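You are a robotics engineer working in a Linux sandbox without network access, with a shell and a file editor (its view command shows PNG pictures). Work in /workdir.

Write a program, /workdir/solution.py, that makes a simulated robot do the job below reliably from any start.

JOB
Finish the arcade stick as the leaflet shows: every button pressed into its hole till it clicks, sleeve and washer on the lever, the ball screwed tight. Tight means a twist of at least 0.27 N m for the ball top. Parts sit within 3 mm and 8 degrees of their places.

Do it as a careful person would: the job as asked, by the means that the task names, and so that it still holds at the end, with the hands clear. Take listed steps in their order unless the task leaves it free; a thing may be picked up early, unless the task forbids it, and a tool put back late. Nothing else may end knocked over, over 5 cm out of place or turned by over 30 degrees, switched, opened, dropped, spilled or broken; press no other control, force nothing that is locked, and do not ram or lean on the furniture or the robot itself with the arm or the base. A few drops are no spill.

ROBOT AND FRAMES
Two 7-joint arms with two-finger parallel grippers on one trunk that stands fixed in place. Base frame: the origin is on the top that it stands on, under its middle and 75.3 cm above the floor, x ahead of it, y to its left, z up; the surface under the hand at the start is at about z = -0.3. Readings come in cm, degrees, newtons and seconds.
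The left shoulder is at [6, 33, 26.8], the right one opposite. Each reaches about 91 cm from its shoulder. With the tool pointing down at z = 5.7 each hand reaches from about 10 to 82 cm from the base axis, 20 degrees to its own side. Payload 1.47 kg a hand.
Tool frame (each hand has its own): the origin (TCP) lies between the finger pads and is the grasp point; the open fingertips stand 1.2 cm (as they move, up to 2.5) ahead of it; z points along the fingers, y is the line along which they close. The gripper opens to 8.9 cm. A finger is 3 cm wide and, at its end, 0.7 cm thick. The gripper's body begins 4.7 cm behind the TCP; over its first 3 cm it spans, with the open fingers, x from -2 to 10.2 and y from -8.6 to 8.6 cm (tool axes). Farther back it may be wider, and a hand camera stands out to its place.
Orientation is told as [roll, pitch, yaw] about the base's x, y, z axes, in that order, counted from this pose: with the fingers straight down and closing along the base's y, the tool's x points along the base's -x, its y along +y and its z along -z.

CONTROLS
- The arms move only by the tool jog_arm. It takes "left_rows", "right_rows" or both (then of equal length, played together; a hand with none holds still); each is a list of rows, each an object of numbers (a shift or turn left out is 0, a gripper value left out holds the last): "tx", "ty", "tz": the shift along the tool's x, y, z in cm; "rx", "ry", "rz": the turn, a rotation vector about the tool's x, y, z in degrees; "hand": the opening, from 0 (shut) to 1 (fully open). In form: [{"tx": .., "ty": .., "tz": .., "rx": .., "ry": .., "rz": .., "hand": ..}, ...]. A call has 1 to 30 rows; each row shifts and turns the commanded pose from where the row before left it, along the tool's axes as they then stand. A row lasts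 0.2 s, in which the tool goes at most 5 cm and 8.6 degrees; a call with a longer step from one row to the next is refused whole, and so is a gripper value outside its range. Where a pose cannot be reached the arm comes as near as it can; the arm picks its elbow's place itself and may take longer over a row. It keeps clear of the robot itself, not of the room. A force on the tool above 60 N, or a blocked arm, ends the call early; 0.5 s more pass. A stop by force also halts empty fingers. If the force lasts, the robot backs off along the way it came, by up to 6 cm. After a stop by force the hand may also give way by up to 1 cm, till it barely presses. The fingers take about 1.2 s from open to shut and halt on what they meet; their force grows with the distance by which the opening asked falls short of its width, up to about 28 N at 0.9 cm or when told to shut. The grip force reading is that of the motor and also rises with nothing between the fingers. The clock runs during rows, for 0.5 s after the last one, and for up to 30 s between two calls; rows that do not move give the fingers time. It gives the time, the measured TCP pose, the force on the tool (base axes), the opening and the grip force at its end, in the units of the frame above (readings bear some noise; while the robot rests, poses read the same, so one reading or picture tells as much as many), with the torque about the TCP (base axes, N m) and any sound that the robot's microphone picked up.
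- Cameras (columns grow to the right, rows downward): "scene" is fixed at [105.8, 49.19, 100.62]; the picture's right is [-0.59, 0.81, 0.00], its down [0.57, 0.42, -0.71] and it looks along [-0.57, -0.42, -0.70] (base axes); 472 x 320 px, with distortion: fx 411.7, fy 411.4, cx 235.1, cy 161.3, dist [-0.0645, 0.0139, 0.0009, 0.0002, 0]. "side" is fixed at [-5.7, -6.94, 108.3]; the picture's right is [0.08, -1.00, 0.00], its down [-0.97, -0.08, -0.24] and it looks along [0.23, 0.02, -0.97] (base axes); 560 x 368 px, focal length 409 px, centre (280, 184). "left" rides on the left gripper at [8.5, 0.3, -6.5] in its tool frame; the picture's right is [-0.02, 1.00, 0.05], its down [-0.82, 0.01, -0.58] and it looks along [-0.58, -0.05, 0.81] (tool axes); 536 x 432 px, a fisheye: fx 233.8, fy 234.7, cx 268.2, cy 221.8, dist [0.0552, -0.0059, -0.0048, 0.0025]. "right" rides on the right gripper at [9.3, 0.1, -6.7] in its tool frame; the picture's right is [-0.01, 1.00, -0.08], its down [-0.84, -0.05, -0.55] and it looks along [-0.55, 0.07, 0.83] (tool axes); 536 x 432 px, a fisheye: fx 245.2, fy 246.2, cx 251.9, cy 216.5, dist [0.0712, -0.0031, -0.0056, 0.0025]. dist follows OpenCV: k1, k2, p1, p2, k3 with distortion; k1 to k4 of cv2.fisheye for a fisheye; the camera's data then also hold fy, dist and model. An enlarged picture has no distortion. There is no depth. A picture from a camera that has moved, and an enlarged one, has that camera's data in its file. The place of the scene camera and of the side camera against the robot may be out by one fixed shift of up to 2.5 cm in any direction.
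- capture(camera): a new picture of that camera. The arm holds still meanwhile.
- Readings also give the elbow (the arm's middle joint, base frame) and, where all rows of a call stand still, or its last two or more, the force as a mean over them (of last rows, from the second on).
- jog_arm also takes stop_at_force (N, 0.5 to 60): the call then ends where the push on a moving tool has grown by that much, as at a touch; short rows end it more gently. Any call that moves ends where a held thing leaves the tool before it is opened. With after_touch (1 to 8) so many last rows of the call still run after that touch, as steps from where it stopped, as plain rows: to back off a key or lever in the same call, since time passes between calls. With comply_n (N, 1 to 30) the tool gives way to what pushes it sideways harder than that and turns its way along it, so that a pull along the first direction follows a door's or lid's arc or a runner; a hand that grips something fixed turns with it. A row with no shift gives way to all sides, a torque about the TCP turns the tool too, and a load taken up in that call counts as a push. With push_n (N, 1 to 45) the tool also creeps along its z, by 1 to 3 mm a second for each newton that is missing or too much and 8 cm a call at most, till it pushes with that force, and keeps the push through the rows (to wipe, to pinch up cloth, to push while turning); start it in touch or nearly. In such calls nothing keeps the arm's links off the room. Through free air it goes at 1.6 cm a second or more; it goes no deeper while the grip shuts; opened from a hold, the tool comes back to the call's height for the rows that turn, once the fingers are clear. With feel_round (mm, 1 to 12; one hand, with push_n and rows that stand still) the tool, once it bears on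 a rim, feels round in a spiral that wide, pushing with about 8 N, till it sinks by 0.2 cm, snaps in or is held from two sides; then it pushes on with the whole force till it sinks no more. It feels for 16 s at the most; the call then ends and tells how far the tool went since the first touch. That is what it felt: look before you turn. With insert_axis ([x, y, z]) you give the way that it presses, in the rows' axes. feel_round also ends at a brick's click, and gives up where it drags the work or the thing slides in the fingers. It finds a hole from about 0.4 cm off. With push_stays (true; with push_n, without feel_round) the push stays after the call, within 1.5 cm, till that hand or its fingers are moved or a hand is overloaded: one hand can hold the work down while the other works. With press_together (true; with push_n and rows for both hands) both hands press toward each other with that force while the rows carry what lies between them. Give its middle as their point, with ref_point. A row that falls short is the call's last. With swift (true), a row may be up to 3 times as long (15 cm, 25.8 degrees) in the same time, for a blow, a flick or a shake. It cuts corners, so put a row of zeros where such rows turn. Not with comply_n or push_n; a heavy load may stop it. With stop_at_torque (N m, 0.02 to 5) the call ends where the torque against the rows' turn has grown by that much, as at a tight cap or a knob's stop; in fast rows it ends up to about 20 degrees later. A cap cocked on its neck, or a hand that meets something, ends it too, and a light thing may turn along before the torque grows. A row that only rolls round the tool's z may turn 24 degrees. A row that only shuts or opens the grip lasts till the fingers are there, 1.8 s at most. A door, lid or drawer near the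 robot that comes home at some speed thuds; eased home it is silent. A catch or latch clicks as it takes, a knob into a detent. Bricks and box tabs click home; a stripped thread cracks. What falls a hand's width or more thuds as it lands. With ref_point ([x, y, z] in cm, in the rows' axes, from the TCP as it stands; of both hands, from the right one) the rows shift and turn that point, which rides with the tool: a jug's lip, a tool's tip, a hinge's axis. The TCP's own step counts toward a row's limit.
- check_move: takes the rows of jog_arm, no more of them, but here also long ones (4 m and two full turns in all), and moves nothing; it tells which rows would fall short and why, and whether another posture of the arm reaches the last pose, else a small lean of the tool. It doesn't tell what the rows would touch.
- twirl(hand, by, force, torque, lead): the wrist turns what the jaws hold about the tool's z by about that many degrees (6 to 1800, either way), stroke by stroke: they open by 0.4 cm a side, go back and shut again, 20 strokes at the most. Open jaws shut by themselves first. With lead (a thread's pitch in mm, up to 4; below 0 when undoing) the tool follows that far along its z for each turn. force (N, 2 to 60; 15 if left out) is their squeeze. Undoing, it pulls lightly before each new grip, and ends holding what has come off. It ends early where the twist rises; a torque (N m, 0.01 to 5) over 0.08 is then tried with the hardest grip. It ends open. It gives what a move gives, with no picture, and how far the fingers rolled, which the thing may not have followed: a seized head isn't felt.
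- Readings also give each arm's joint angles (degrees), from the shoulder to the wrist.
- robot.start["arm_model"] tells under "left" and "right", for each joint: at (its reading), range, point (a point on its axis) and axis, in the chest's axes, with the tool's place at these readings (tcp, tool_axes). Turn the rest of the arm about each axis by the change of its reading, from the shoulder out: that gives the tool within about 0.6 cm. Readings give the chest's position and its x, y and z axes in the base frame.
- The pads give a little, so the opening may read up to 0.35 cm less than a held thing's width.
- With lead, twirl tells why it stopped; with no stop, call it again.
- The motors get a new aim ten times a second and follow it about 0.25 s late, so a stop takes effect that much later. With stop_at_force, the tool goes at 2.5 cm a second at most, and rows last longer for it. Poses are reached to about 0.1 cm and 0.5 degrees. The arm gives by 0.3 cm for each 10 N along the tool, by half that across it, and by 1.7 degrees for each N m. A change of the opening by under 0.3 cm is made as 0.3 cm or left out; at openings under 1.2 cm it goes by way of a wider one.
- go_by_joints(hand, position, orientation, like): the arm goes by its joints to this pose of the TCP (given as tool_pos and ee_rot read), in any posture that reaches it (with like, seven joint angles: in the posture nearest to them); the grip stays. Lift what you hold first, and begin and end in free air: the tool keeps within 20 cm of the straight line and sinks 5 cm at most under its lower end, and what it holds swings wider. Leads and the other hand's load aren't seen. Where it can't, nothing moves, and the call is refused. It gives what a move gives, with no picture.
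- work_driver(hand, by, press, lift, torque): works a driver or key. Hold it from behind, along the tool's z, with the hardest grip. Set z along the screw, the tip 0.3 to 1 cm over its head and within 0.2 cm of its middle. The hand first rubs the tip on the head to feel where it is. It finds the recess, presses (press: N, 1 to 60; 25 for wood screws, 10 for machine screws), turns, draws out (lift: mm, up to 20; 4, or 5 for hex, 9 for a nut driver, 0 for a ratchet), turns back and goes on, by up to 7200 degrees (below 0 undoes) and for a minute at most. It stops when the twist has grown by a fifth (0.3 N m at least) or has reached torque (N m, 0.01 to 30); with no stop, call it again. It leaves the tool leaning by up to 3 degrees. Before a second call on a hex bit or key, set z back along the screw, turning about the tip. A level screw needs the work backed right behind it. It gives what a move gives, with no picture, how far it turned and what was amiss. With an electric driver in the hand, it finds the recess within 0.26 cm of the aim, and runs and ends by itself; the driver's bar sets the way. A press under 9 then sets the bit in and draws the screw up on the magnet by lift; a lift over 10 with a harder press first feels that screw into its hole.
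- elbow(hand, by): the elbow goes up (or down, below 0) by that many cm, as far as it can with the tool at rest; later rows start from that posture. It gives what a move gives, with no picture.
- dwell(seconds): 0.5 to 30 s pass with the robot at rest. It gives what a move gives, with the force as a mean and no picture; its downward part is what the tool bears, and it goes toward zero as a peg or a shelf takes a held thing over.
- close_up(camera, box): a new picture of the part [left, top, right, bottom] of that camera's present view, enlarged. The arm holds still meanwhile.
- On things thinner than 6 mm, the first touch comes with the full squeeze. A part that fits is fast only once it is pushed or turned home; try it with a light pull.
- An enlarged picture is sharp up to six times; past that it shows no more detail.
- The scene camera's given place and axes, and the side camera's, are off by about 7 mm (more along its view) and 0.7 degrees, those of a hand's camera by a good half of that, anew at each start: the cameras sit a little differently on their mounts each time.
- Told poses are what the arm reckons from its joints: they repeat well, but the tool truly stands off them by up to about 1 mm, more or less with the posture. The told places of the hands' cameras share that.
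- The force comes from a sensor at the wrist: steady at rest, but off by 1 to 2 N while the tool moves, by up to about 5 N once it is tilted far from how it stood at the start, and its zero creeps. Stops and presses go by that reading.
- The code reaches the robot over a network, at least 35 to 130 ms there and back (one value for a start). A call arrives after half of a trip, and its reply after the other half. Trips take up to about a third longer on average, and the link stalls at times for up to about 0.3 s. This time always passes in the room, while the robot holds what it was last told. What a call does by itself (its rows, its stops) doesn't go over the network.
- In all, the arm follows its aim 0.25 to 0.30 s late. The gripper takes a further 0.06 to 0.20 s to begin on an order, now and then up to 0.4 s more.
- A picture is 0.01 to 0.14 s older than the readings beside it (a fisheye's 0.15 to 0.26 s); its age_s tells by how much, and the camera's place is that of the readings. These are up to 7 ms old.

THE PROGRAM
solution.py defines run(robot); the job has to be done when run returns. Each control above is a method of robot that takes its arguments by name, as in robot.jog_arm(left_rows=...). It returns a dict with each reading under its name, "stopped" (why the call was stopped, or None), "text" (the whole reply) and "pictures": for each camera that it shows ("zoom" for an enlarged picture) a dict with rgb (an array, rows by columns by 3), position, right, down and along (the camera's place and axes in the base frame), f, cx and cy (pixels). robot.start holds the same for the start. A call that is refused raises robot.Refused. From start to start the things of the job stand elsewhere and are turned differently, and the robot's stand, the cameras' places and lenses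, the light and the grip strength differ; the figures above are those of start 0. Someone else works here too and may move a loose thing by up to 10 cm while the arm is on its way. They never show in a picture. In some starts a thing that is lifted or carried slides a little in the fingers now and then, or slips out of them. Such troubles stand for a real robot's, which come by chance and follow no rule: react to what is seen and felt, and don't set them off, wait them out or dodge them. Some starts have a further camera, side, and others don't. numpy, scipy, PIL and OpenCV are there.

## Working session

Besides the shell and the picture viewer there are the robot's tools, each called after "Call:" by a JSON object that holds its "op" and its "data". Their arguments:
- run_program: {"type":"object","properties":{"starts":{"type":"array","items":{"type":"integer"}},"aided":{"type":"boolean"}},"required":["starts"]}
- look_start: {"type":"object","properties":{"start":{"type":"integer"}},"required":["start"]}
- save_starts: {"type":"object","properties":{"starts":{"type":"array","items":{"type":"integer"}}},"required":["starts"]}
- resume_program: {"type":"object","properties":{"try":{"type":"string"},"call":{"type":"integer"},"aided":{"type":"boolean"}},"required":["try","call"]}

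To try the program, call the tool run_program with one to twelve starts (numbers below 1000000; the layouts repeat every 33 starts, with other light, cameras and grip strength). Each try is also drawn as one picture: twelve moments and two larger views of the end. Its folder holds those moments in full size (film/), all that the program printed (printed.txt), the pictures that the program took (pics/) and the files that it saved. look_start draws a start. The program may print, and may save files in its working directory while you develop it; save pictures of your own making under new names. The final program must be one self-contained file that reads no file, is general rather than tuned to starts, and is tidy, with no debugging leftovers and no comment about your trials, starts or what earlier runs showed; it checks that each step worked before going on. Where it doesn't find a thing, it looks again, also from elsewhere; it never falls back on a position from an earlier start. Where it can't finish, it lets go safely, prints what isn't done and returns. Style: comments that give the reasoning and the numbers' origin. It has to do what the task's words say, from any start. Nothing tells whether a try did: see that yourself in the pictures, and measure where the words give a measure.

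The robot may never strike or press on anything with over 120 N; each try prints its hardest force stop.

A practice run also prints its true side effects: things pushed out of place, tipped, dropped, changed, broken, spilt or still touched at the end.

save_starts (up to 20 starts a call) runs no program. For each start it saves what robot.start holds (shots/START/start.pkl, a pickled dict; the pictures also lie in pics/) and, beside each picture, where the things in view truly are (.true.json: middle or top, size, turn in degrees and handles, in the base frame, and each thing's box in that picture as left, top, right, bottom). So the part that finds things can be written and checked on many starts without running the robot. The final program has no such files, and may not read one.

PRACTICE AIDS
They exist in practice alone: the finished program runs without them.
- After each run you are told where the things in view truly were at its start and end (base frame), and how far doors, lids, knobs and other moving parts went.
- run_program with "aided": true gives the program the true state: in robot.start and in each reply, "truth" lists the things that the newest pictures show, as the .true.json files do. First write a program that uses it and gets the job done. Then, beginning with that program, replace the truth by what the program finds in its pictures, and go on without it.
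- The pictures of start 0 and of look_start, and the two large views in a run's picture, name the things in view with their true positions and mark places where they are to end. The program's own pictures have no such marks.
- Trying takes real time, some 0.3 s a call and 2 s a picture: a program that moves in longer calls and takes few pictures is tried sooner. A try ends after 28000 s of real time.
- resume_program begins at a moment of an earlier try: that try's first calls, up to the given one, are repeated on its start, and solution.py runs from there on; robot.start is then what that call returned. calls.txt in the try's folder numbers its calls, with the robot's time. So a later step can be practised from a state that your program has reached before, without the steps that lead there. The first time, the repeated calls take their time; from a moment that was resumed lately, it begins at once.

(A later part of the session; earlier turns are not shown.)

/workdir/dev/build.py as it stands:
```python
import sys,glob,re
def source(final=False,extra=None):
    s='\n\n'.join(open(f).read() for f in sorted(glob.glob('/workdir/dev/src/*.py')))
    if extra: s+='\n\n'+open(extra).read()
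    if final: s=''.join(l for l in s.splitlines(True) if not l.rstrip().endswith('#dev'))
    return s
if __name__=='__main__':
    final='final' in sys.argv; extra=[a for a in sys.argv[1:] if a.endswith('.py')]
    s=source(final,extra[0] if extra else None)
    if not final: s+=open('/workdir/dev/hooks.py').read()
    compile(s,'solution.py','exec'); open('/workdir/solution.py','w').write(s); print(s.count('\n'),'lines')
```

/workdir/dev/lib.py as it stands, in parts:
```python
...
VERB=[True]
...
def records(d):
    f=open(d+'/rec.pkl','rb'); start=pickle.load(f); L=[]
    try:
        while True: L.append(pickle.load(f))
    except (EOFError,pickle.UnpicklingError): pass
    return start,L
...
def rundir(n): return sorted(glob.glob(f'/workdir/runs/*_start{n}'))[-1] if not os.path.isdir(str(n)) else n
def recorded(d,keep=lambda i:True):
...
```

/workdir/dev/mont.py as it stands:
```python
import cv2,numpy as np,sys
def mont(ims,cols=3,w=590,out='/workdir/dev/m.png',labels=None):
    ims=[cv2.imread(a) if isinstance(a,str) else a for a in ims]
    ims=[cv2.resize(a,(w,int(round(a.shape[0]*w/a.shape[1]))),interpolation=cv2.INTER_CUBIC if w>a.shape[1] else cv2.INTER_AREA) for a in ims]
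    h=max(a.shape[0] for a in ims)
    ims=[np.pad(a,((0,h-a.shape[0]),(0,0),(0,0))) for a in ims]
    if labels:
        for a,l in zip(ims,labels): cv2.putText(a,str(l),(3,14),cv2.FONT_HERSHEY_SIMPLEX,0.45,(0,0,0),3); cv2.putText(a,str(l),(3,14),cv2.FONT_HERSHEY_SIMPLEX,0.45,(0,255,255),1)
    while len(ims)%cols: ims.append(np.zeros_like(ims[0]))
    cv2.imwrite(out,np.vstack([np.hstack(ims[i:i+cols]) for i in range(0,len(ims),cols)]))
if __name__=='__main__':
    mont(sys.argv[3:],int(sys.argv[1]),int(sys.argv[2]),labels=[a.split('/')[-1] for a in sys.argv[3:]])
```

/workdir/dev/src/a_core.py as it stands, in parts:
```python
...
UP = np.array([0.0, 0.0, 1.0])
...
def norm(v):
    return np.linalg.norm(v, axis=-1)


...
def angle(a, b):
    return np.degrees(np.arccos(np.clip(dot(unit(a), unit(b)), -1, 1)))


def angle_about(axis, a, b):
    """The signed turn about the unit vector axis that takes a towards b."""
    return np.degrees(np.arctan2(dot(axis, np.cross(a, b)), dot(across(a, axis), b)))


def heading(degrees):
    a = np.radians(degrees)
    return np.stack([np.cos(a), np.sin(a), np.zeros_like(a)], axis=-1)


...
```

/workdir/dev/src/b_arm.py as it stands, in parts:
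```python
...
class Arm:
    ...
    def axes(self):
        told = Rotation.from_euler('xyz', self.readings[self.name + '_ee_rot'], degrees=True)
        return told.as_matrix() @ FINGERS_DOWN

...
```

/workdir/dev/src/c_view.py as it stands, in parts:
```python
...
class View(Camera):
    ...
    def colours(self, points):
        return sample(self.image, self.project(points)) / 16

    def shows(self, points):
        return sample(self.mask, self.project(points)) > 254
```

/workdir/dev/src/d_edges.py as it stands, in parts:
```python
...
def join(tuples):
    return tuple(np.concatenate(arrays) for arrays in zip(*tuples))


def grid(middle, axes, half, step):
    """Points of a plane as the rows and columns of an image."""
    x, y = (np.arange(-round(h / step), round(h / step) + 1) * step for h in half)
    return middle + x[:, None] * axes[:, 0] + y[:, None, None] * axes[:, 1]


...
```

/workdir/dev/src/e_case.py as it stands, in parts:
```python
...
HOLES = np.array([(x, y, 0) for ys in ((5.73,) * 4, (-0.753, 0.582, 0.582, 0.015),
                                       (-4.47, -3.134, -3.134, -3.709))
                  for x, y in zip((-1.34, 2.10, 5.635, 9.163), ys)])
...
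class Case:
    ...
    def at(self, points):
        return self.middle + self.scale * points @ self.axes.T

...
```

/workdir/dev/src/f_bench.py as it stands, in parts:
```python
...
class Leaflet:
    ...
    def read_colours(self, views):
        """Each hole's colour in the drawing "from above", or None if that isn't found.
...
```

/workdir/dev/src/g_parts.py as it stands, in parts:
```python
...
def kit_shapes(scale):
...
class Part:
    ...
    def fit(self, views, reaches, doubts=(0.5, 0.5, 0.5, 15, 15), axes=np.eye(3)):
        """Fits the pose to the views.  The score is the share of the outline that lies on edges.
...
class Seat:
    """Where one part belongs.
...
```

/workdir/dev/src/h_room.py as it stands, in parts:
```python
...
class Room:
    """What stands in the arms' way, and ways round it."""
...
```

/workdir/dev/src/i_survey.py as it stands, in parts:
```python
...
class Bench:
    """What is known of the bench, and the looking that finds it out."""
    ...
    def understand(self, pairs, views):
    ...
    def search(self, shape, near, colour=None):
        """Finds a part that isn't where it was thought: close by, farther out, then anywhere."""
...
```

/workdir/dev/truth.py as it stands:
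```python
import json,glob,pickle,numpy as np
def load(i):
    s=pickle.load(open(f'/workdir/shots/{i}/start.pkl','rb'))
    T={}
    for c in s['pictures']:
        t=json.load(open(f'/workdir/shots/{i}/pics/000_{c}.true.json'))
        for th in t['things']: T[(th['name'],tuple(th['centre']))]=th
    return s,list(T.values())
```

View /workdir/runs/013_start44/film.png

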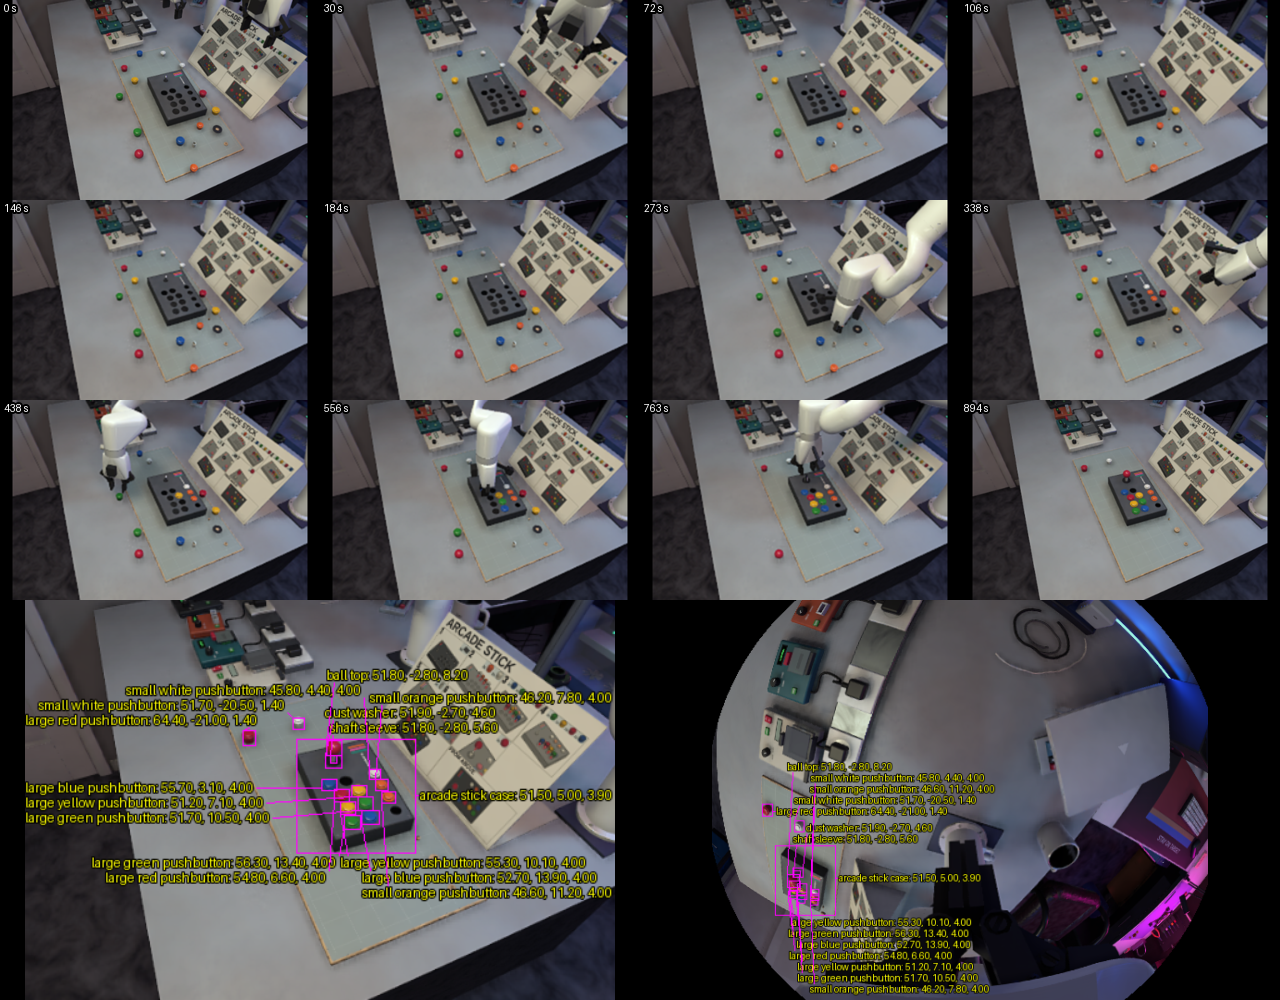

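```bash
cd /workdir/dev; cat > show.py <<'E'
from lib import *
s,L=records(rundir(sys.argv[1])); a,b=int(sys.argv[2]),int(sys.argv[3]); names=sys.argv[4:]
for i,(name,k,r,dt,where) in enumerate(L,1):
    if not a<=i<=b: continue
    if isinstance(r,str): print(i,name,'REFUSED',r[:200]); continue
    h=k.get('hand') or k.get('camera') or ('left' if 'left_rows' in k else 'right')
    T=[(t['name'][:11],t['centre'],t['yaw'],t['tilt']) for t in r.get('truth') or [] if any(n in t['name'] for n in names)]
    if name in('capture','close_up'):
        print(i,name,where[-2],*T); continue
    opt={x:(round(y,2) if isinstance(y,float) else y) for x,y in k.items() if 'rows' not in x and x not in('hand','position','orientation','like','insert_axis')}
    extra=[l[:110] for l in r['text'].split('\n') if not l.startswith(('left_','right_','chest','time_s','stopped'))]
    print(i,'%.1f'%r['time_s'],'/'.join(w for w in where[-5:] if w not in('call','jog','run','install','follow')),h[0],opt or '',r[h+'_tool_pos'],r[h+'_ee_rot'],r[h+'_wrist_force'],r[h+'_grip_width'],'|',(r['stopped'] or '').split('): ')[-1][:40],*extra,*T)
E
python3 show.py 39 520 535 case ball; python3 - <<'E'
from lib import *
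s,L=records(rundir(39)); last=None
for i,(name,k,r,dt,where) in enumerate(L,1):
    for t in r.get('truth') or []:
        if 'case' in t['name'] and (t['centre'],t['yaw'])!=last: last=(t['centre'],t['yaw']); print(i,where[-3:],last)
E
python3 show.py 39 280 295 case
```

```text
520 759.8 hover/travel l  [52.82, -12.63, 15.65] [-0.1, 0.1, -79.7] [0.3, -0.4, -0.6] 3.28 |  left joints allow a turn about the tool's z of: [340.0, -40.0] ('arcade stic', [51.5, -4.8, 4.4], 91.0, 0) ('ball top', [52.8, -12.6, 14.1], -41.0, 2)
521 close_up check_hold ('arcade stic', [51.5, -4.8, 4.4], 91.0, 0) ('ball top', [52.8, -12.6, 14.1], -41.0, 2)
522 close_up check_case ('arcade stic', [51.5, -4.8, 4.4], 91.0, 0) ('ball top', [52.8, -12.6, 14.1], -41.0, 2)
523 761.9 insert/glide l  [53.05, -12.67, 12.01] [-0.1, 0.1, -80.3] [0.4, -0.4, -0.6] 3.28 |  left joints allow a turn about the tool's z of: [340.0, -40.0] ('arcade stic', [51.5, -4.8, 4.4], 91.0, 0) ('ball top', [53.0, -12.7, 10.5], -41.0, 2)
524 763.2 insert/glide l  [52.93, -12.65, 12.02] [0.0, 0.1, -79.8] [0.5, -0.4, -0.7] 3.28 |  left joints allow a turn about the tool's z of: [340.0, -40.0] ('arcade stic', [51.5, -4.8, 4.4], 91.0, 0) ('ball top', [52.9, -12.6, 10.5], -41.0, 2)
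525 764.4 insert/glide l  [52.94, -12.63, 11.9] [-0.1, 0.1, -79.8] [0.3, -0.3, -0.4] 3.28 |  left joints allow a turn about the tool's z of: [340.0, -40.0] ('arcade stic', [51.5, -4.8, 4.4], 91.0, 0) ('ball top', [52.9, -12.6, 10.4], -41.0, 2)
526 close_up insert ('arcade stic', [51.5, -4.8, 4.4], 91.0, 0) ('ball top', [52.9, -12.6, 10.4], -41.0, 2)
527 766.8 insert/feel l {'stop_at_force': 4} [53.03, -12.68, 11.24] [-0.1, 0.1, -79.8] [0.5, -0.2, -0.9] 3.28 | the force on the tool changed by as much left joints allow a turn about the tool's z of: [340.0, -40.0] ('arcade stic', [51.5, -4.8, 4.4], 91.0, 0) ('ball top', [53.0, -12.7, 9.7], -41.0, 2)
528 782.0 insert l {'push_n': 8, 'feel_round': 4} [51.62, -13.15, 10.67] [0.4, 0.0, -80.3] [9.3, 0.8, 5.5] 3.28 |  left joints allow a turn about the tool's z of: [350.0, -40.0] the left tool went since the first touch: [-1.4, -0.47, 0.0] ('arcade stic', [50.6, -5.2, 4.4], 87.0, 0) ('ball top', [51.6, -13.1, 9.2], -41.0, 0)
529 833.8 screw l {'by': 720, 'torque': 0.36, 'lead': 1.0} [51.51, -13.12, 10.62] [-0.5, -0.9, 100.6] [0.3, -0.6, -0.4] 4.81 |  fingers rolled: 720.0 strokes: 6 ('arcade stic', [50.6, -5.3, 4.4], 87.0, 0) ('ball top', [51.5, -13.2, 9.0], -40.0, 0)
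530 888.1 screw l {'by': 720, 'torque': 0.36, 'lead': 1.0} [51.46, -13.17, 10.57] [-1.5, -0.6, 136.3] [0.4, -0.4, -0.7] 4.81 | the twist at the wrist rose to the torqu fingers rolled: 551.0 strokes: 6 ('arcade stic', [50.6, -5.3, 4.4], 87.0, 0) ('ball top', [51.5, -13.2, 8.8], 115.0, 0)
531 889.2 release/set_opening l  [51.46, -13.17, 10.56] [-1.5, -0.6, 136.3] [0.2, -0.5, -0.6] 3.8 |  left joints allow a turn about the tool's z of: [200.0, -190.0] ('arcade stic', [50.6, -5.3, 4.4], 87.0, 0) ('ball top', [51.5, -13.2, 8.8], 115.0, 0)
532 891.1 release/glide l  [51.46, -13.21, 15.58] [-1.5, -0.6, 136.3] [0.3, -0.6, -0.7] 3.8 |  left joints allow a turn about the tool's z of: [200.0, -180.0] ('arcade stic', [50.6, -5.3, 4.4], 87.0, 0) ('ball top', [51.5, -13.2, 8.8], 115.0, 0)
533 close_up install ('arcade stic', [50.6, -5.3, 4.4], 87.0, 0) ('ball top', [51.5, -13.2, 8.8], 115.0, 0)
534 894.1 make_way/travel/swing l  [18.71, 60.18, 42.01] [0.1, 0.0, -114.8] [0.7, -0.3, -0.5] 3.8 |  ('arcade stic', [50.6, -5.3, 4.4], 87.0, 0) ('ball top', [51.5, -13.2, 8.8], 115.0, 0)
535 895.4 make_way/travel l  [18.73, 60.18, 41.97] [0.1, 0.0, -115.0] [0.3, -0.7, -0.6] 3.8 |  left joints allow a turn about the tool's z of: [260.0, -240.0] ('arcade stic', [50.6, -5.3, 4.4], 87.0, 0) ('ball top', [51.5, -13.2, 8.8], 115.0, 0)
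1 ['__init__', '__init__', '__init__'] ([51.9, -3.7, 4.4], 92.0)
284 ['insert', 'jog', 'call'] ([51.8, -4.2, 4.4], 92.0)
313 ['insert', 'jog', 'call'] ([51.8, -4.8, 4.4], 92.0)
482 ['insert', 'jog', 'call'] ([51.5, -4.8, 4.4], 91.0)
528 ['insert', 'jog', 'call'] ([50.6, -5.2, 4.4], 87.0)
529 ['install', 'screw', 'call'] ([50.6, -5.3, 4.4], 87.0)
280 334.7 insert/glide r  [51.41, -1.51, 9.07] [-0.5, 0.0, 110.1] [0.0, 0.1, -0.1] 3.12 |  right joints allow a turn about the tool's z of: [110.0, -310.0] ('arcade stic', [51.9, -3.7, 4.4], 92.0, 0)
281 336.0 insert/glide r  [51.33, -1.48, 8.96] [-0.5, 0.0, 110.1] [0.0, -0.1, 0.0] 3.12 |  right joints allow a turn about the tool's z of: [110.0, -310.0] ('arcade stic', [51.9, -3.7, 4.4], 92.0, 0)
282 close_up insert ('arcade stic', [51.9, -3.7, 4.4], 92.0, 0)
283 338.1 insert/feel r {'stop_at_force': 4} [51.38, -1.53, 8.39] [-0.5, 0.0, 110.1] [0.3, 0.0, 0.3] 3.12 | the force on the tool changed by as much right joints allow a turn about the tool's z of: [110.0, -310.0] ('arcade stic', [51.9, -3.7, 4.4], 92.0, 0)
284 356.0 insert r {'push_n': 8, 'feel_round': 4} [51.24, -2.1, 7.52] [-0.4, 0.8, 114.2] [2.8, -2.2, 7.3] 3.12 |  right joints allow a turn about the tool's z of: [110.0, -310.0] the right tool went since the first touch: [-0.18, -0.58, 0.02] ('arcade stic', [51.8, -4.2, 4.4], 92.0, 0)
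285 357.5 release/set_opening r  [51.22, -2.11, 7.5] [-0.4, 0.9, 114.2] [0.0, -0.1, 0.0] 3.59 |  right joints allow a turn about the tool's z of: [110.0, -310.0] ('arcade stic', [51.8, -4.2, 4.4], 92.0, 0)
286 359.4 release/glide r  [50.91, -2.05, 12.01] [-0.4, 0.9, 114.2] [-0.1, -0.1, -0.1] 3.59 |  right joints allow a turn about the tool's z of: [110.0, -310.0] ('arcade stic', [51.8, -4.2, 4.4], 92.0, 0)
287 360.6 release/glide r  [51.24, -2.1, 12.5] [-0.4, 0.9, 114.2] [0.0, -0.1, 0.0] 3.59 |  right joints allow a turn about the tool's z of: [110.0, -310.0] ('arcade stic', [51.8, -4.2, 4.4], 92.0, 0)
288 362.1 press/set_opening r  [51.24, -2.1, 12.49] [-0.1, 0.5, 114.2] [0.0, 0.0, 0.0] 0.0 |  right joints allow a turn about the tool's z of: [110.0, -310.0] ('arcade stic', [51.8, -4.2, 4.4], 92.0, 0)
289 363.6 press/glide r  [51.49, -1.59, 9.77] [-0.1, 0.5, 114.2] [0.1, 0.0, 0.1] 0.0 |  right joints allow a turn about the tool's z of: [110.0, -310.0] ('arcade stic', [51.8, -4.2, 4.4], 92.0, 0)
290 366.1 press/feel r {'stop_at_force': 3} [51.54, -1.53, 8.35] [0.0, 0.5, 114.2] [-0.1, 0.2, 0.9] 0.0 | the force on the tool changed by as much right joints allow a turn about the tool's z of: [110.0, -310.0] ('arcade stic', [51.8, -4.2, 4.4], 92.0, 0)
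291 368.9 press/feel r {'stop_at_force': 22} [51.58, -1.54, 8.34] [-0.1, 0.2, 114.4] [-0.9, -0.5, 3.4] 0.0 | the force on the tool changed by as much right joints allow a turn about the tool's z of: [110.0, -310.0] ('arcade stic', [51.8, -4.2, 4.4], 92.0, 0)
292 371.1 press/feel r {'stop_at_force': 10} [51.57, -1.53, 8.34] [-0.3, 0.2, 114.4] [-0.4, -0.2, 1.4] 0.0 | the force on the tool changed by as much right joints allow a turn about the tool's z of: [110.0, -310.0] ('arcade stic', [51.8, -4.2, 4.4], 92.0, 0)
293 373.4 press/feel r {'stop_at_force': 10} [51.54, -1.53, 8.34] [-0.3, 0.2, 114.4] [-0.5, -0.3, 1.7] 0.0 | the force on the tool changed by as much right joints allow a turn about the tool's z of: [110.0, -310.0] ('arcade stic', [51.8, -4.2, 4.4], 92.0, 0)
294 375.0 press/glide r  [51.49, -1.5, 13.21] [-0.2, 0.2, 114.4] [0.1, 0.2, -0.2] 0.0 |  right joints allow a turn about the tool's z of: [110.0, -310.0] ('arcade stic', [51.8, -4.2, 4.4], 92.0, 0)
295 close_up install ('arcade stic', [51.8, -4.2, 4.4], 92.0, 0)
```

```bash
cd /workdir/dev; sed -i "s/if not l.startswith(('left_','right_','chest','time_s','stopped'))/if not l.startswith(('left_','right_','chest','time_s','stopped','left joints','right joints'))/" show.py; cat > t_cal.py <<'E'
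from lib import *
import re
for n in sys.argv[1:]:
    d=rundir(n); s,L=records(d); keep={i for i,l in enumerate(L,1) if l[0] in('capture','close_up') and (l[4][-2] in('check_case','find_case') or (l[4][-2]=='tour' and l[0]=='close_up' and i<141))}; del L
    s,A,V=recorded(d,lambda i:i in keep); VERB[0]=False
    c=Case(); c.search(V[:1],V[0].eye,(50,50)); far=[v for v in V if v.where[-2]=='tour']; near=[v for v in V if v.where[-2]=='check_case']
    c.fit(far,(1.2,1,.6,.3,.15,.1),(2,2,1,5,.05),A); t=[t for t in s['truth'] if 'case' in t['name']][0]
    print(n,'far',len(far),c.middle,round(c.scale,4),'foot %.2f'%c.foot,t['centre'],t['foot_top_z'],t['size'],*[a.lens_fix for a in A])
    for v in far:
        k=copy.copy(c); sc=k.fit([v],(.3,.15,.1),(1,1,1,2,1e-6)); print('   far',v.arm.name[0],v.eye.round(),'lean %d'%angle(v.tool[1][:,2],-UP),round(sc,2),k.middle-c.middle)
    sh=kit_shapes(c.scale); seats=[Seat(str(i),c,sh['small button' if i<4 else 'large button'],HOLES[i]) for i in range(12)]
    done=[(int(m[0]),m[1]) for m in re.findall(r'\[(\d+)\] SEATED (\w+ button \d)',open(d+'/log.txt').read())]
    for v in near[:9]:
        k=copy.copy(c); k.filled=[Seat('',k,seats[i].shape,HOLES[i]) for i in [dict(small=0,upper=4,lower=8)[nm.split()[0]]+int(nm[-1])-1 for cl,nm in done if cl<v.call]]
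        sc=k.fit([v],(.8,.4,.3,.15,.1,.1),(1,1,1,2,1e-6)); print('  near',v.call,v.arm.name[0],round(sc,2),k.middle-c.middle,'tool',(k.middle-c.middle)@v.tool[1],'yaw',round(float(angle_about(UP,heading(0),v.tool[1][:,0]))))
E
export OMP_NUM_THREADS=1; python3 t_cal.py 36 39
```

```text
36 far 9 [53.44  5.69  4.54] 1.0043 foot 0.15 [53.3, 5.7, 3.8] [0.0, 7.7] [24.5, 16.8, 7.6] [-0.01 -0.21  0.61 -0.2  -0.16 -0.11] [0.24 0.21 0.12 0.17 0.01 0.01]
   far l [34.  7. 47.] lean 17 0.99 [-0.04 -0.03  0.08]
   far l [42. 24. 47.] lean 13 0.99 [-0.02 -0.    0.01]
   far l [52. 40. 47.] lean 16 0.99 [0.02 0.04 0.06]
   far l [67. 36. 47.] lean 14 0.99 [-0.01  0.01 -0.03]
   far l [64. 14. 47.] lean 14 0.99 [0.01 0.01 0.03]
   far r [36. -5. 48.] lean 27 0.95 [-0.01 -0.01 -0.  ]
   far r [ 47. -19.  48.] lean 20 0.99 [ 0.    0.04 -0.04]
   far r [ 59. -22.  48.] lean 12 0.99 [-0.01  0.01 -0.  ]
   far r [65. -5. 48.] lean 17 0.99 [ 0.01  0.01 -0.02]
  near 152 r 0.97 [ 0.04 -0.04  0.01] tool [ 0.03  0.04 -0.01] yaw 10
  near 179 l 0.93 [ 0.04 -0.1   0.1 ] tool [ 0.1   0.02 -0.1 ] yaw -60
  near 203 l 0.95 [ 0.06 -0.09  0.09] tool [ 0.11 -0.   -0.09] yaw -60
  near 227 l 0.98 [ 0.06 -0.08  0.1 ] tool [ 0.11 -0.01 -0.1 ] yaw -60
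  near 252 l 0.98 [-0.07 -0.02  0.1 ] tool [ 0.01 -0.07 -0.1 ] yaw 110
  near 279 r 0.84 [-0.01 -0.05 -0.03] tool [0.04 0.03 0.03] yaw -60
  near 305 l 0.92 [ 0.02 -0.11  0.12] tool [ 0.11  0.   -0.11] yaw -80
  near 328 l 0.95 [ 0.04 -0.11  0.14] tool [ 0.12 -0.02 -0.14] yaw -80
  near 353 l 0.95 [-0.06 -0.09  0.11] tool [ 0.05 -0.09 -0.11] yaw -180
39 far 10 [51.9  -3.6   5.24] 1.0035 foot 0.85 [51.9, -3.7, 4.4] [0.6, 8.3] [24.5, 16.8, 7.6] [ 0.01  0.08 -0.48 -0.1  -0.08  0.49] [ 0.37 -0.04  0.33 -0.12 -0.27  0.21]
   far l [33.  1. 48.] lean 17 0.96 [-0.07 -0.05  0.  ]
   far l [44. 16. 49.] lean 14 0.94 [-0.04  0.06  0.09]
   far l [57. 30. 49.] lean 16 0.98 [ 0.01  0.01 -0.01]
   far l [71. 23. 49.] lean 16 0.98 [-0.03 -0.02 -0.02]
   far l [65.  2. 49.] lean 16 0.98 [ 0.01 -0.01  0.04]
   far r [ 33. -11.  48.] lean 27 0.99 [ 0.02  0.01 -0.  ]
   far r [ 41. -27.  48.] lean 23 0.99 [ 0.16 -0.1   0.03]
   far r [ 53. -32.  48.] lean 16 0.99 [-0.    0.02 -0.02]
   far r [ 67. -27.  48.] lean 17 0.99 [-0.  0. -0.]
   far r [ 64. -16.  48.] lean 14 0.99 [ 0.03  0.07 -0.09]
  near 150 l 0.94 [ 0.07 -0.13  0.03] tool [ 0.04  0.14 -0.03] yaw 10
  near 173 l 0.94 [-0.01 -0.13  0.03] tool [ 0.11  0.07 -0.03] yaw -60
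  near 198 l 0.94 [-0.   -0.11  0.06] tool [ 0.09  0.06 -0.06] yaw -60
  near 227 r 0.92 [ 0.17  0.01 -0.14] tool [ 0.08 -0.15  0.14] yaw -60
  near 252 r 0.95 [ 0.08 -0.11 -0.13] tool [-0.14  0.02  0.13] yaw 120
  near 279 r 0.78 [ 0.21  0.03 -0.13] tool [ 0.04 -0.21  0.13] yaw -70
  near 307 r 0.81 [ 0.05 -0.54 -0.16] tool [0.53 0.05 0.18] yaw -80
  near 338 l 0.22 [-0.19 -0.34  0.02] tool [ 0.34  0.19 -0.02] yaw -90
  near 367 r 0.26 [-0.04 -0.53 -0.22] tool [-0.14 -0.52  0.22] yaw 160
```

```bash
cd /workdir/dev; cat > t1.py <<'E'
from lib import *
s,A,V=recorded(44,lambda i:i<141); b=Bench.__new__(Bench); b.arms=A; b.room=Room(A); b.case=Case(); F=[v for v in V if v.bend is not None]
b.case.search(F[:1],F[0].eye,(50,50)); F=F[1:]; Z=[v for v in V if v.bend is None]
try: b.understand(list(zip(F[::2],F[1::2])),Z)
except Trouble as e: print(e)
L=b.leaflet; g=grid(L.middle,L.axes,L.half,.1)[::-1]; ims=[]
for v in Z:
    if angle(v.eye-L.middle,L.axes[:,2])<60 and v.shows(g).mean()>.05:
        im=v.colours(g)[...,::-1].astype('u1').copy(); im[~v.shows(g)]//=4; ims.append(im)
print(len(Z),len(ims)); mont(ims[:12],4,330)
E
python3 t1.py
```

```text
case search 0.68 [52.11, 5.21, 4.82] 84
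calibrated 19 0.84 [51.77, 5.07, 4.49] 0.98 [0.01, 0.08, 0.41, -0.68, -0.11, -0.14] [-0.24, 0.14, 0.38, -0.05, -0.45, 0.63]
mat 0.46 [53.87, 2.67, 0.2] 86.5
plan 0.31 0.4 [9.84, -10.16, -0.0] [21.15, 15.64]
the leaflet could not be read
79 16
```

View /workdir/dev/m.png

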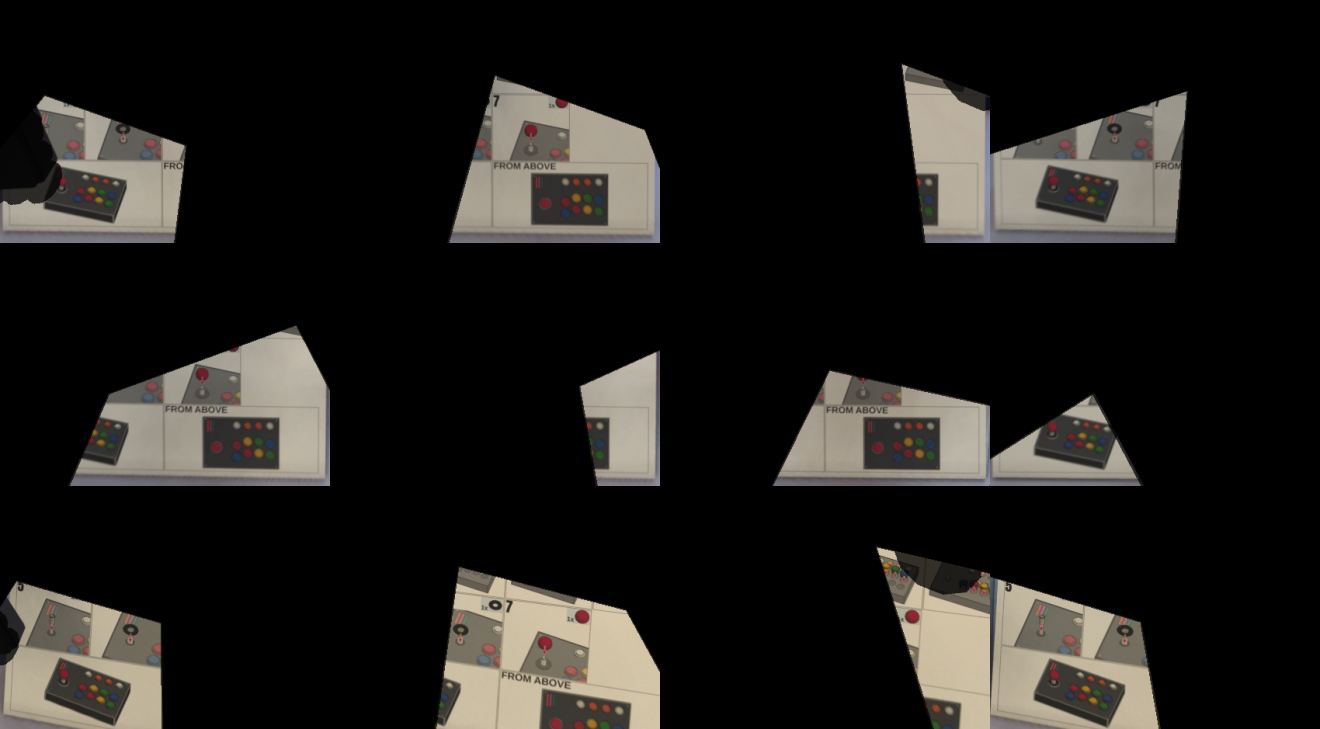

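```bash
cd /workdir/dev; cat >> t1.py <<'E'
_,R=records(rundir(44)); c=b.case
for v in V[1:]:
    if v.shows(c.at(HOLES)).mean()>.5:
        k=copy.copy(c); sc=k.fit([v],(1.2,1,.6,.3,.15,.1),(1,1,1,2,1e-6)); 
        if sc<.9 or norm(k.middle-c.middle)>.2: print(v.call,v.arm.name[0],R[v.call-1][1].get('box'),v.eye.round(),round(sc,2),k.middle-c.middle)
print([v.call for v in Z if angle(v.eye-L.middle,L.axes[:,2])<60 and v.shows(g).mean()>.05])
for v in V:
    e=v.told[0]-(v.tool[0]+v.tool[1]@v.arm.eye)
    if norm(e)>.05: print('moved',v.call,e)
E
python3 t1.py | tail -n +7; python3 show.py 44 76 104 | grep -v 'close_up\|capture'
```

```text
12 l None [33.  6. 48.] 0.4 [-0.06  0.04  0.17]
15 l None [38. 12. 48.] 0.42 [-0.01  0.02  0.08]
26 l None [41. 23. 48.] 0.45 [ 0.1  -0.18 -0.22]
27 l [140, 46, 273, 191] [41. 23. 48.] 0.88 [ 0.   -0.04 -0.06]
29 l None [35. 28. 48.] 0.39 [ 0.19 -0.26 -0.37]
40 l None [51. 39. 48.] 0.34 [ 0.03 -0.27 -0.43]
41 l [303, 65, 406, 192] [51. 39. 48.] 0.94 [-0.07 -0.07 -0.2 ]
43 l None [46. 33. 48.] 0.38 [ 0.05 -0.11 -0.41]
52 l None [66. 35. 48.] 0.41 [-0.15 -0.17 -0.21]
55 l None [72. 30. 48.] 0.4 [-0.19 -0.21 -0.26]
56 l [302, 120, 408, 237] [72. 30. 48.] 0.98 [-0.07 -0.09 -0.17]
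63 l None [68. 12. 48.] 0.54 [-0.11  0.05 -0.07]
66 l None [73. 18. 48.] 0.44 [-0.17 -0.11 -0.24]
68 l [217, 143, 333, 249] [73. 18. 48.] 0.98 [-0.12 -0.05 -0.19]
77 r None [34. -6. 48.] 0.59 [-0.01  0.03  0.07]
80 r None [39.  1. 48.] 0.63 [-0.06 -0.01  0.11]
93 r None [ 46. -21.  48.] 0.68 [-0.04 -0.2   0.27]
96 r None [ 39. -16.  48.] 0.64 [-0.04 -0.16  0.28]
102 r [300, 94, 394, 209] [ 39. -16.  48.] 0.99 [ 0.01 -0.1   0.19]
107 r None [ 58. -22.  48.] 0.68 [-0.02  0.08 -0.04]
110 r None [ 52. -28.  48.] 0.61 [-0.05  0.02  0.06]
119 r None [ 69. -15.  48.] 0.62 [ 0.05 -0.02  0.12]
129 r None [61. -7. 48.] 0.7 [0.11 0.01 0.11]
132 r None [66. -1. 48.] 0.72 [ 0.15 -0.02  0.2 ]
[16, 17, 18, 30, 31, 32, 44, 53, 82, 83, 84, 98, 99, 112, 133, 134]
moved 9 [ 0.01 -0.06 -0.03]
moved 26 [ 0.   -0.06  0.02]
moved 27 [ 0.   -0.06  0.02]
moved 43 [ 0.04  0.03 -0.02]
moved 44 [ 0.04  0.04 -0.02]
moved 45 [ 0.05  0.04 -0.02]
moved 46 [ 0.05  0.04 -0.02]
moved 47 [ 0.05  0.04 -0.02]
moved 48 [ 0.05  0.04 -0.02]
moved 49 [ 0.05  0.04 -0.02]
moved 55 [ 0.05 -0.   -0.05]
moved 56 [ 0.04  0.01 -0.04]
moved 57 [ 0.04  0.01 -0.04]
moved 60 [ 0.03  0.01 -0.05]
moved 63 [ 0.03  0.03 -0.05]
moved 64 [ 0.03  0.03 -0.05]
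moved 66 [ 0.01 -0.01 -0.05]
moved 67 [-0.   -0.02 -0.05]
moved 71 [-0.   -0.01 -0.05]
moved 72 [-0.   -0.01 -0.05]
moved 96 [0.02 0.03 0.03]
moved 97 [0.03 0.03 0.03]
moved 98 [0.03 0.03 0.03]
moved 99 [0.03 0.04 0.03]
moved 100 [0.03 0.03 0.03]
moved 101 [0.03 0.03 0.03]
moved 102 [0.02 0.03 0.03]
moved 103 [0.02 0.03 0.03]
moved 104 [0.02 0.03 0.03]
moved 133 [-0.01 -0.05 -0.01]
moved 134 [-0.02 -0.05 -0.01]
moved 135 [-0.02 -0.06 -0.01]
moved 136 [-0.02 -0.06  0.  ]
moved 137 [-0.02 -0.06 -0.01]
moved 138 [-0.02 -0.06 -0.01]
moved 139 [-0.02 -0.06 -0.01]
moved 140 [-0.02 -0.06 -0.01]
76 65.3 stand/travel r  [35.88, -11.05, 38.73] [12.8, 22.0, -86.9] [-0.5, -0.1, 0.0] 8.88 | 
79 67.4 tour/glide r  [40.96, -4.82, 38.71] [12.8, 22.0, -86.9] [-0.1, 0.0, -0.1] 8.88 | 
91 72.5 tour/stand/travel/swing r  [52.96, -20.35, 40.07] [14.8, 10.7, -12.0] [-0.5, -0.1, 0.3] 8.88 | 
92 73.8 stand/travel r  [52.96, -20.36, 40.06] [14.9, 11.2, -11.5] [-0.4, -0.1, 0.4] 8.88 | 
95 75.7 tour/glide r  [46.75, -15.29, 40.03] [14.9, 11.2, -11.5] [-0.2, -0.2, 0.1] 8.88 | 
```

```bash
cd /workdir/dev; head -7 t1.py | head -6 > t2.py; cat >> t2.py <<'E'
print(L.middle,L.axes[:,2]); _,R=records(rundir(44))
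for v in Z:
    if v.call in(17,31,44,83,98,133,134): print(v.call,v.eye,R[v.call-1][1]['box'],v.size,v.focal,v.centre); L.read_colours([v])
v=[v for v in V if v.call==98][0]; f=[v for v in V if v.call==96][0]
mont([bgr(v),bgr(f),f.colours(g)[...,::-1].astype('u1')],3,450)
E
python3 t2.py | tail -n +6
```

```text
[24.28  6.21 12.7 ] [0.85 0.09 0.51]
17 [38.21 12.47 47.59] [100, 56, 234, 192] [536 536] [622.7 622.7] [628.  594.3]
plan 0.84 0.41 [9.6, -10.08, -0.0] [21.15, 15.64]
31 [35.09 28.44 47.61] [197, 3, 330, 132] [536 536] [622. 622.] [287.5 762.8]
plan 0.83 0.4 [9.76, -10.16, -0.0] [21.15, 15.64]
44 [46.31 32.92 47.72] [227, 134, 337, 246] [536 536] [1076.2 1076.2] [201.8 392.4]
plan 0.84 0.4 [9.84, -10.24, -0.0] [21.15, 15.64]
83 [39.11  0.6  47.54] [103, 67, 235, 199] [536 536] [689.7 689.7] [641.4 554.5]
plan 0.26 0.47 [11.6, -15.28, -0.0] [21.15, 15.64]
98 [ 39.47 -15.57  47.65] [156, 40, 292, 173] [536 536] [734.7 734.7] [457.8 647.6]
plan 0.18 0.3 [-12.08, -10.48, -0.0] [21.15, 15.64]
133 [66.28 -0.86 47.74] [337, 218, 449, 319] [536 536] [826. 826.] [-215.5   25.8]
plan 0.13 0.32 [-20.16, -12.32, -0.0] [21.15, 15.64]
134 [66.27 -0.86 47.74] [251, 254, 360, 340] [536 536] [1087.2 1087.2] [ 105.  -145.3]
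plan 0.51 0.44 [11.12, -13.2, -0.0] [21.15, 15.64]
```

View /workdir/dev/m.png

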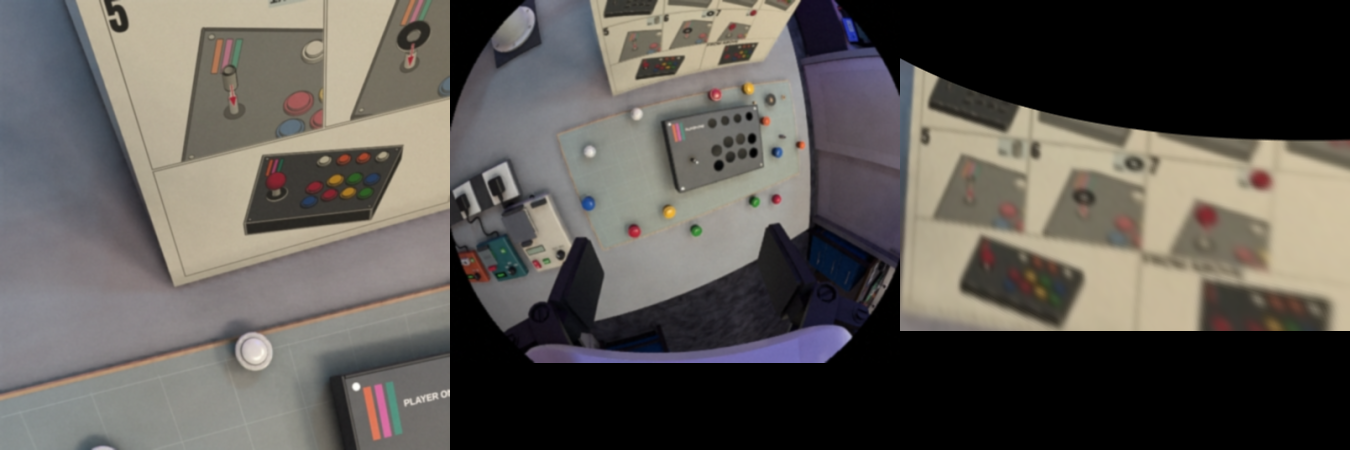

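```bash
cd /workdir/dev; ls ../runs/013_start44/film | head -4; python3 mont.py 3 520 $(ls ../runs/013_start44/film/*.png | head -3); python3 show.py 44 1 77 | grep -v 'close_up\|capture' | cut -c1-120; python3 - <<'E'
from lib import *
s,R=records(rundir(44)); print(s['left_joint angles'],s['right_joint angles'])
for i,l in enumerate(R[:77],1):
    if l[0]=='go_by_joints': print(i,l[1]['hand'],l[2][l[1]['hand']+'_joint angles'],l[2][l[1]['hand']+'_elbow'])
E
```

```text
00_0s.png
01_30s.png
02_72s.png
03_106s.png
3 1.8 survey/glide l  [34.43, 18.36, 40.0] [0.1, 0.0, 0.0] [-0.1, 0.3, -0.4] 8.88 | 
4 3.5 survey/glide r  [43.4, -16.15, 40.01] [0.0, 0.0, 0.0] [0.0, 0.1, 0.0] 8.88 | 
5 7.3 stand/make_way/travel/swing r  [18.69, -60.19, 42.04] [-0.1, 0.0, 115.1] [0.2, -0.1, 0.0] 8.88 | 
6 8.7 make_way/travel r  [18.68, -60.21, 41.99] [-0.1, 0.0, 115.2] [-0.1, 0.0, -0.2] 8.88 | 
7 10.7 find_case/stand/travel/swing l  [48.44, 5.92, 46.45] [2.8, 14.3, 60.7] [-0.2, 0.6, -0.4] 8.88 | 
8 12.0 stand/travel l  [48.38, 6.1, 46.29] [2.2, 14.3, 60.5] [-0.4, -0.3, 0.2] 8.88 | 
10 18.1 tour/stand/travel/swing l  [35.3, -0.32, 39.66] [18.1, 13.8, -85.6] [0.4, 0.0, -0.4] 8.88 | 
11 19.4 stand/travel l  [35.37, -0.37, 39.65] [18.0, 13.8, -85.6] [0.1, 0.0, -0.6] 8.88 | 
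14 21.3 tour/glide l  [40.35, 5.82, 39.61] [18.0, 13.8, -85.6] [0.1, -0.3, -0.5] 8.88 | 
24 29.8 tour/stand/travel/swing l  [48.22, 25.71, 39.89] [-8.1, 11.1, 28.0] [0.1, 0.1, 0.3] 8.88 | 
25 31.1 stand/travel l  [48.22, 25.71, 39.89] [-8.5, 10.8, 28.0] [-0.2, 0.0, 0.3] 8.88 | 
28 33.0 tour/glide l  [42.03, 30.69, 39.89] [-8.5, 10.8, 28.0] [-0.1, -0.1, 0.5] 8.88 | 
38 38.3 tour/stand/travel/swing l  [44.42, 36.85, 39.86] [18.1, 11.8, -175.5] [-0.3, 0.2, -0.1] 8.88 | 
39 39.6 stand/travel l  [44.43, 36.86, 39.99] [18.1, 11.8, -175.6] [0.0, 0.2, -0.3] 8.88 | 
42 41.5 tour/glide l  [39.37, 30.72, 39.96] [18.1, 11.9, -175.6] [-0.1, 0.2, -0.3] 8.88 | 
50 44.9 tour/stand/travel/swing l  [61.66, 38.57, 38.91] [6.8, 18.6, 136.6] [0.0, 0.1, 0.0] 8.88 | 
51 46.2 stand/travel l  [61.63, 38.56, 38.93] [6.8, 18.6, 136.7] [0.0, 0.3, 0.2] 8.88 | 
54 48.1 tour/glide l  [67.79, 33.54, 38.91] [6.8, 18.6, 136.7] [-0.1, 0.2, 0.2] 8.88 | 
61 51.4 tour/stand/travel/swing l  [60.66, 12.92, 40.26] [7.3, 7.2, 166.8] [-0.1, 0.1, -0.3] 8.88 | 
62 52.7 stand/travel l  [60.69, 12.98, 40.31] [7.3, 7.2, 166.8] [-0.4, 0.1, -0.1] 8.88 | 
65 54.6 tour/glide l  [65.77, 19.19, 40.33] [7.4, 7.2, 166.8] [0.1, 0.4, 0.1] 8.88 | 
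73 59.0 stand/make_way/travel/swing l  [18.77, 60.09, 42.08] [0.0, -0.2, -115.0] [-0.1, -0.2, -0.2] 8.88 |  the left upp
74 61.2 make_way/travel l  [18.56, 60.22, 41.96] [0.0, 0.3, -115.0] [-0.2, 0.0, -0.3] 8.88 | 
75 64.0 tour/stand/travel/swing r  [35.87, -11.03, 38.74] [12.9, 21.9, -87.3] [-0.4, -0.3, 0.0] 8.88 | 
76 65.3 stand/travel r  [35.88, -11.05, 38.73] [12.8, 22.0, -86.9] [-0.5, -0.1, 0.0] 8.88 | 
[51.2, -32.3, -17.2, 124.3, -9.2, 86.8, -142.9] [66.3, -16.8, -37.3, 121.4, -10.6, 72.4, -146.6]
5 right [-66.2, -31.0, 0.7, 113.6, 0.5, 97.4, -0.6] [1.81, -23.3, 54.59]
7 left [24.5, 16.6, 0.6, 56.6, 14.8, 110.0, -89.8] [18.21, 27.38, 53.42]
10 left [51.5, -4.1, 8.9, 96.0, -21.5, 92.4, 152.5] [7.31, 30.09, 56.41]
24 left [7.8, -4.3, -5.2, 93.6, 12.3, 95.9, -147.8] [9.11, 33.11, 56.41]
38 left [-18.6, -24.2, 0.5, 116.5, 20.8, 81.2, -17.6] [-0.91, 30.7, 55.69]
50 left [-14.3, 13.0, 0.5, 77.5, 19.2, 85.4, -59.2] [17.4, 35.89, 54.2]
61 left [14.5, 17.5, 3.9, 68.2, 5.5, 86.6, 4.4] [19.3, 29.2, 53.21]
73 left [-66.2, -30.9, 0.9, 113.4, 0.5, 97.7, -0.4] [1.81, 23.29, 54.59]
75 right [28.8, -38.0, 0.0, 132.1, 14.7, 65.0, -65.2] [-6.2, -39.7, 53.1]
```

View /workdir/dev/m.png

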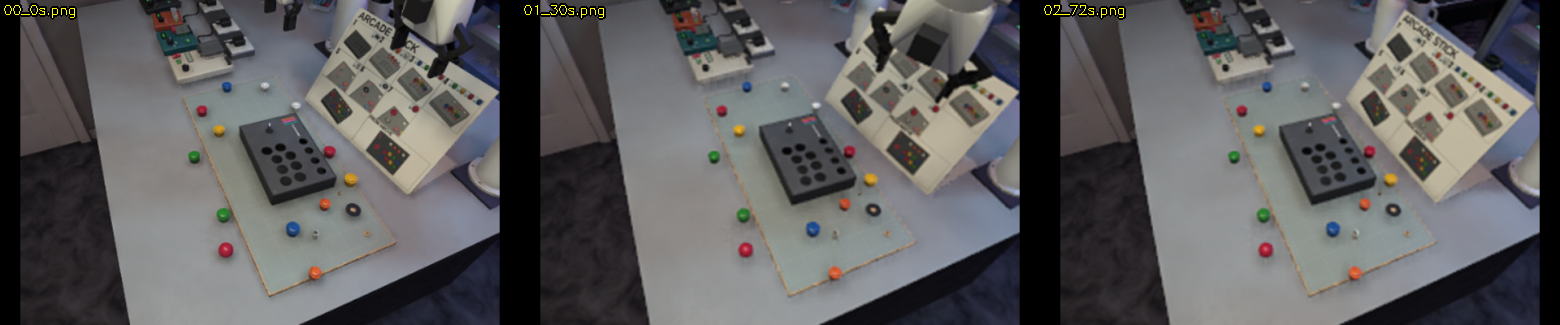

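```bash
cd /workdir/dev; python3 - <<'E'
from lib import *
import re
for d in sorted(glob.glob('/workdir/runs/01[23]*')):
    s,R=records(d)
    for i,l in enumerate(R,1):
        if isinstance(l[2],str) or l[0] in('capture','close_up'): continue
        for x in l[2]['text'].split('\n'):
            if not x.startswith(('left_','right_','chest','time_s','stopped','left joints','right joints','heard: snap','fingers','strokes')) and 'first touch' not in x: print(d[-11:],i,l[4][-4:-1],x[:200],[k for k in l[2] if not k.startswith(('left','right','chest'))] if i==73 else '')
for n in (33,38,41,55,57,61):
    d=pickle.load(open(f'/tmp/bench{n}.pkl','rb'))['leaf']; print(n%33,[d['middle']+d['axes'][:,:2]@(d['half']*(a,1)) for a in(-1,1)],d['half'],d['axes'][:,2])
J=np.array([[*load(i)[0]['left_joint angles'][:3],*load(i)[0]['right_joint angles'][:3],*load(i)[0]['left_tool_pos'],*load(i)[0]['right_tool_pos']] for i in range(33)]); print(J.min(0),J.max(0),sep='\n')
ims=[];lab=[]
for i in range(33):
    f=f'/workdir/shots/{i}/pics/000_side.png'
    if os.path.exists(f): ims.append(cv2.imread(f)[:,60:500]); lab.append(i)
print(lab); mont(ims,5,300,labels=lab)
E
```

```text
012_start57 9 ['stand', 'travel', 'swing'] the left upper arm leant on something, up to 8 N 
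013_start44 73 ['make_way', 'travel', 'swing'] the left upper arm leant on something, up to 10 N ['stopped', 'text', 'time_s', 'the left upper arm leant on something, up to 10 N', 'truth', 'pictures']
0 [array([64.5 , 24.05, 26.52]), array([ 69.56, -19.16,  26.52])] [21.75 15.53] [-0.86 -0.1   0.5 ]
5 [array([ 28.89, -11.05,  26.81]), array([18.76, 31.41, 26.81])] [21.83 15.44] [0.84 0.2  0.5 ]
8 [array([  2.06, -18.8 ,  26.29]), array([28.97, 16.08, 26.29])] [22.03 15.49] [ 0.69 -0.53  0.5 ]
22 [array([ 29.67, -18.3 ,  27.02]), array([19.65, 23.58, 27.02])] [21.53 15.57] [0.84 0.2  0.5 ]
24 [array([ 18.66, -20.35,  26.22]), array([13.37, 22.37, 26.22])] [21.52 15.57] [0.86 0.11 0.5 ]
28 [array([ 27.42, -18.57,  26.42]), array([ 7.92, 19.95, 26.42])] [21.59 15.49] [0.77 0.39 0.5 ]
[-71.1  -56.5  -70.4  -82.1  -52.   -50.9   18.65  -5.76  21.61  19.93 -70.56  21.59]
[94.6  16.3  54.7  89.6  38.2  91.1  50.58 70.99 36.79 66.52  5.77 36.87]
[0, 1, 2, 3, 4, 5, 6, 7, 8, 9, 10, 11, 12, 13, 14, 15, 16, 17, 18, 19, 20, 21, 22, 23, 24, 25, 26, 27, 28, 29, 30, 31, 32]
```

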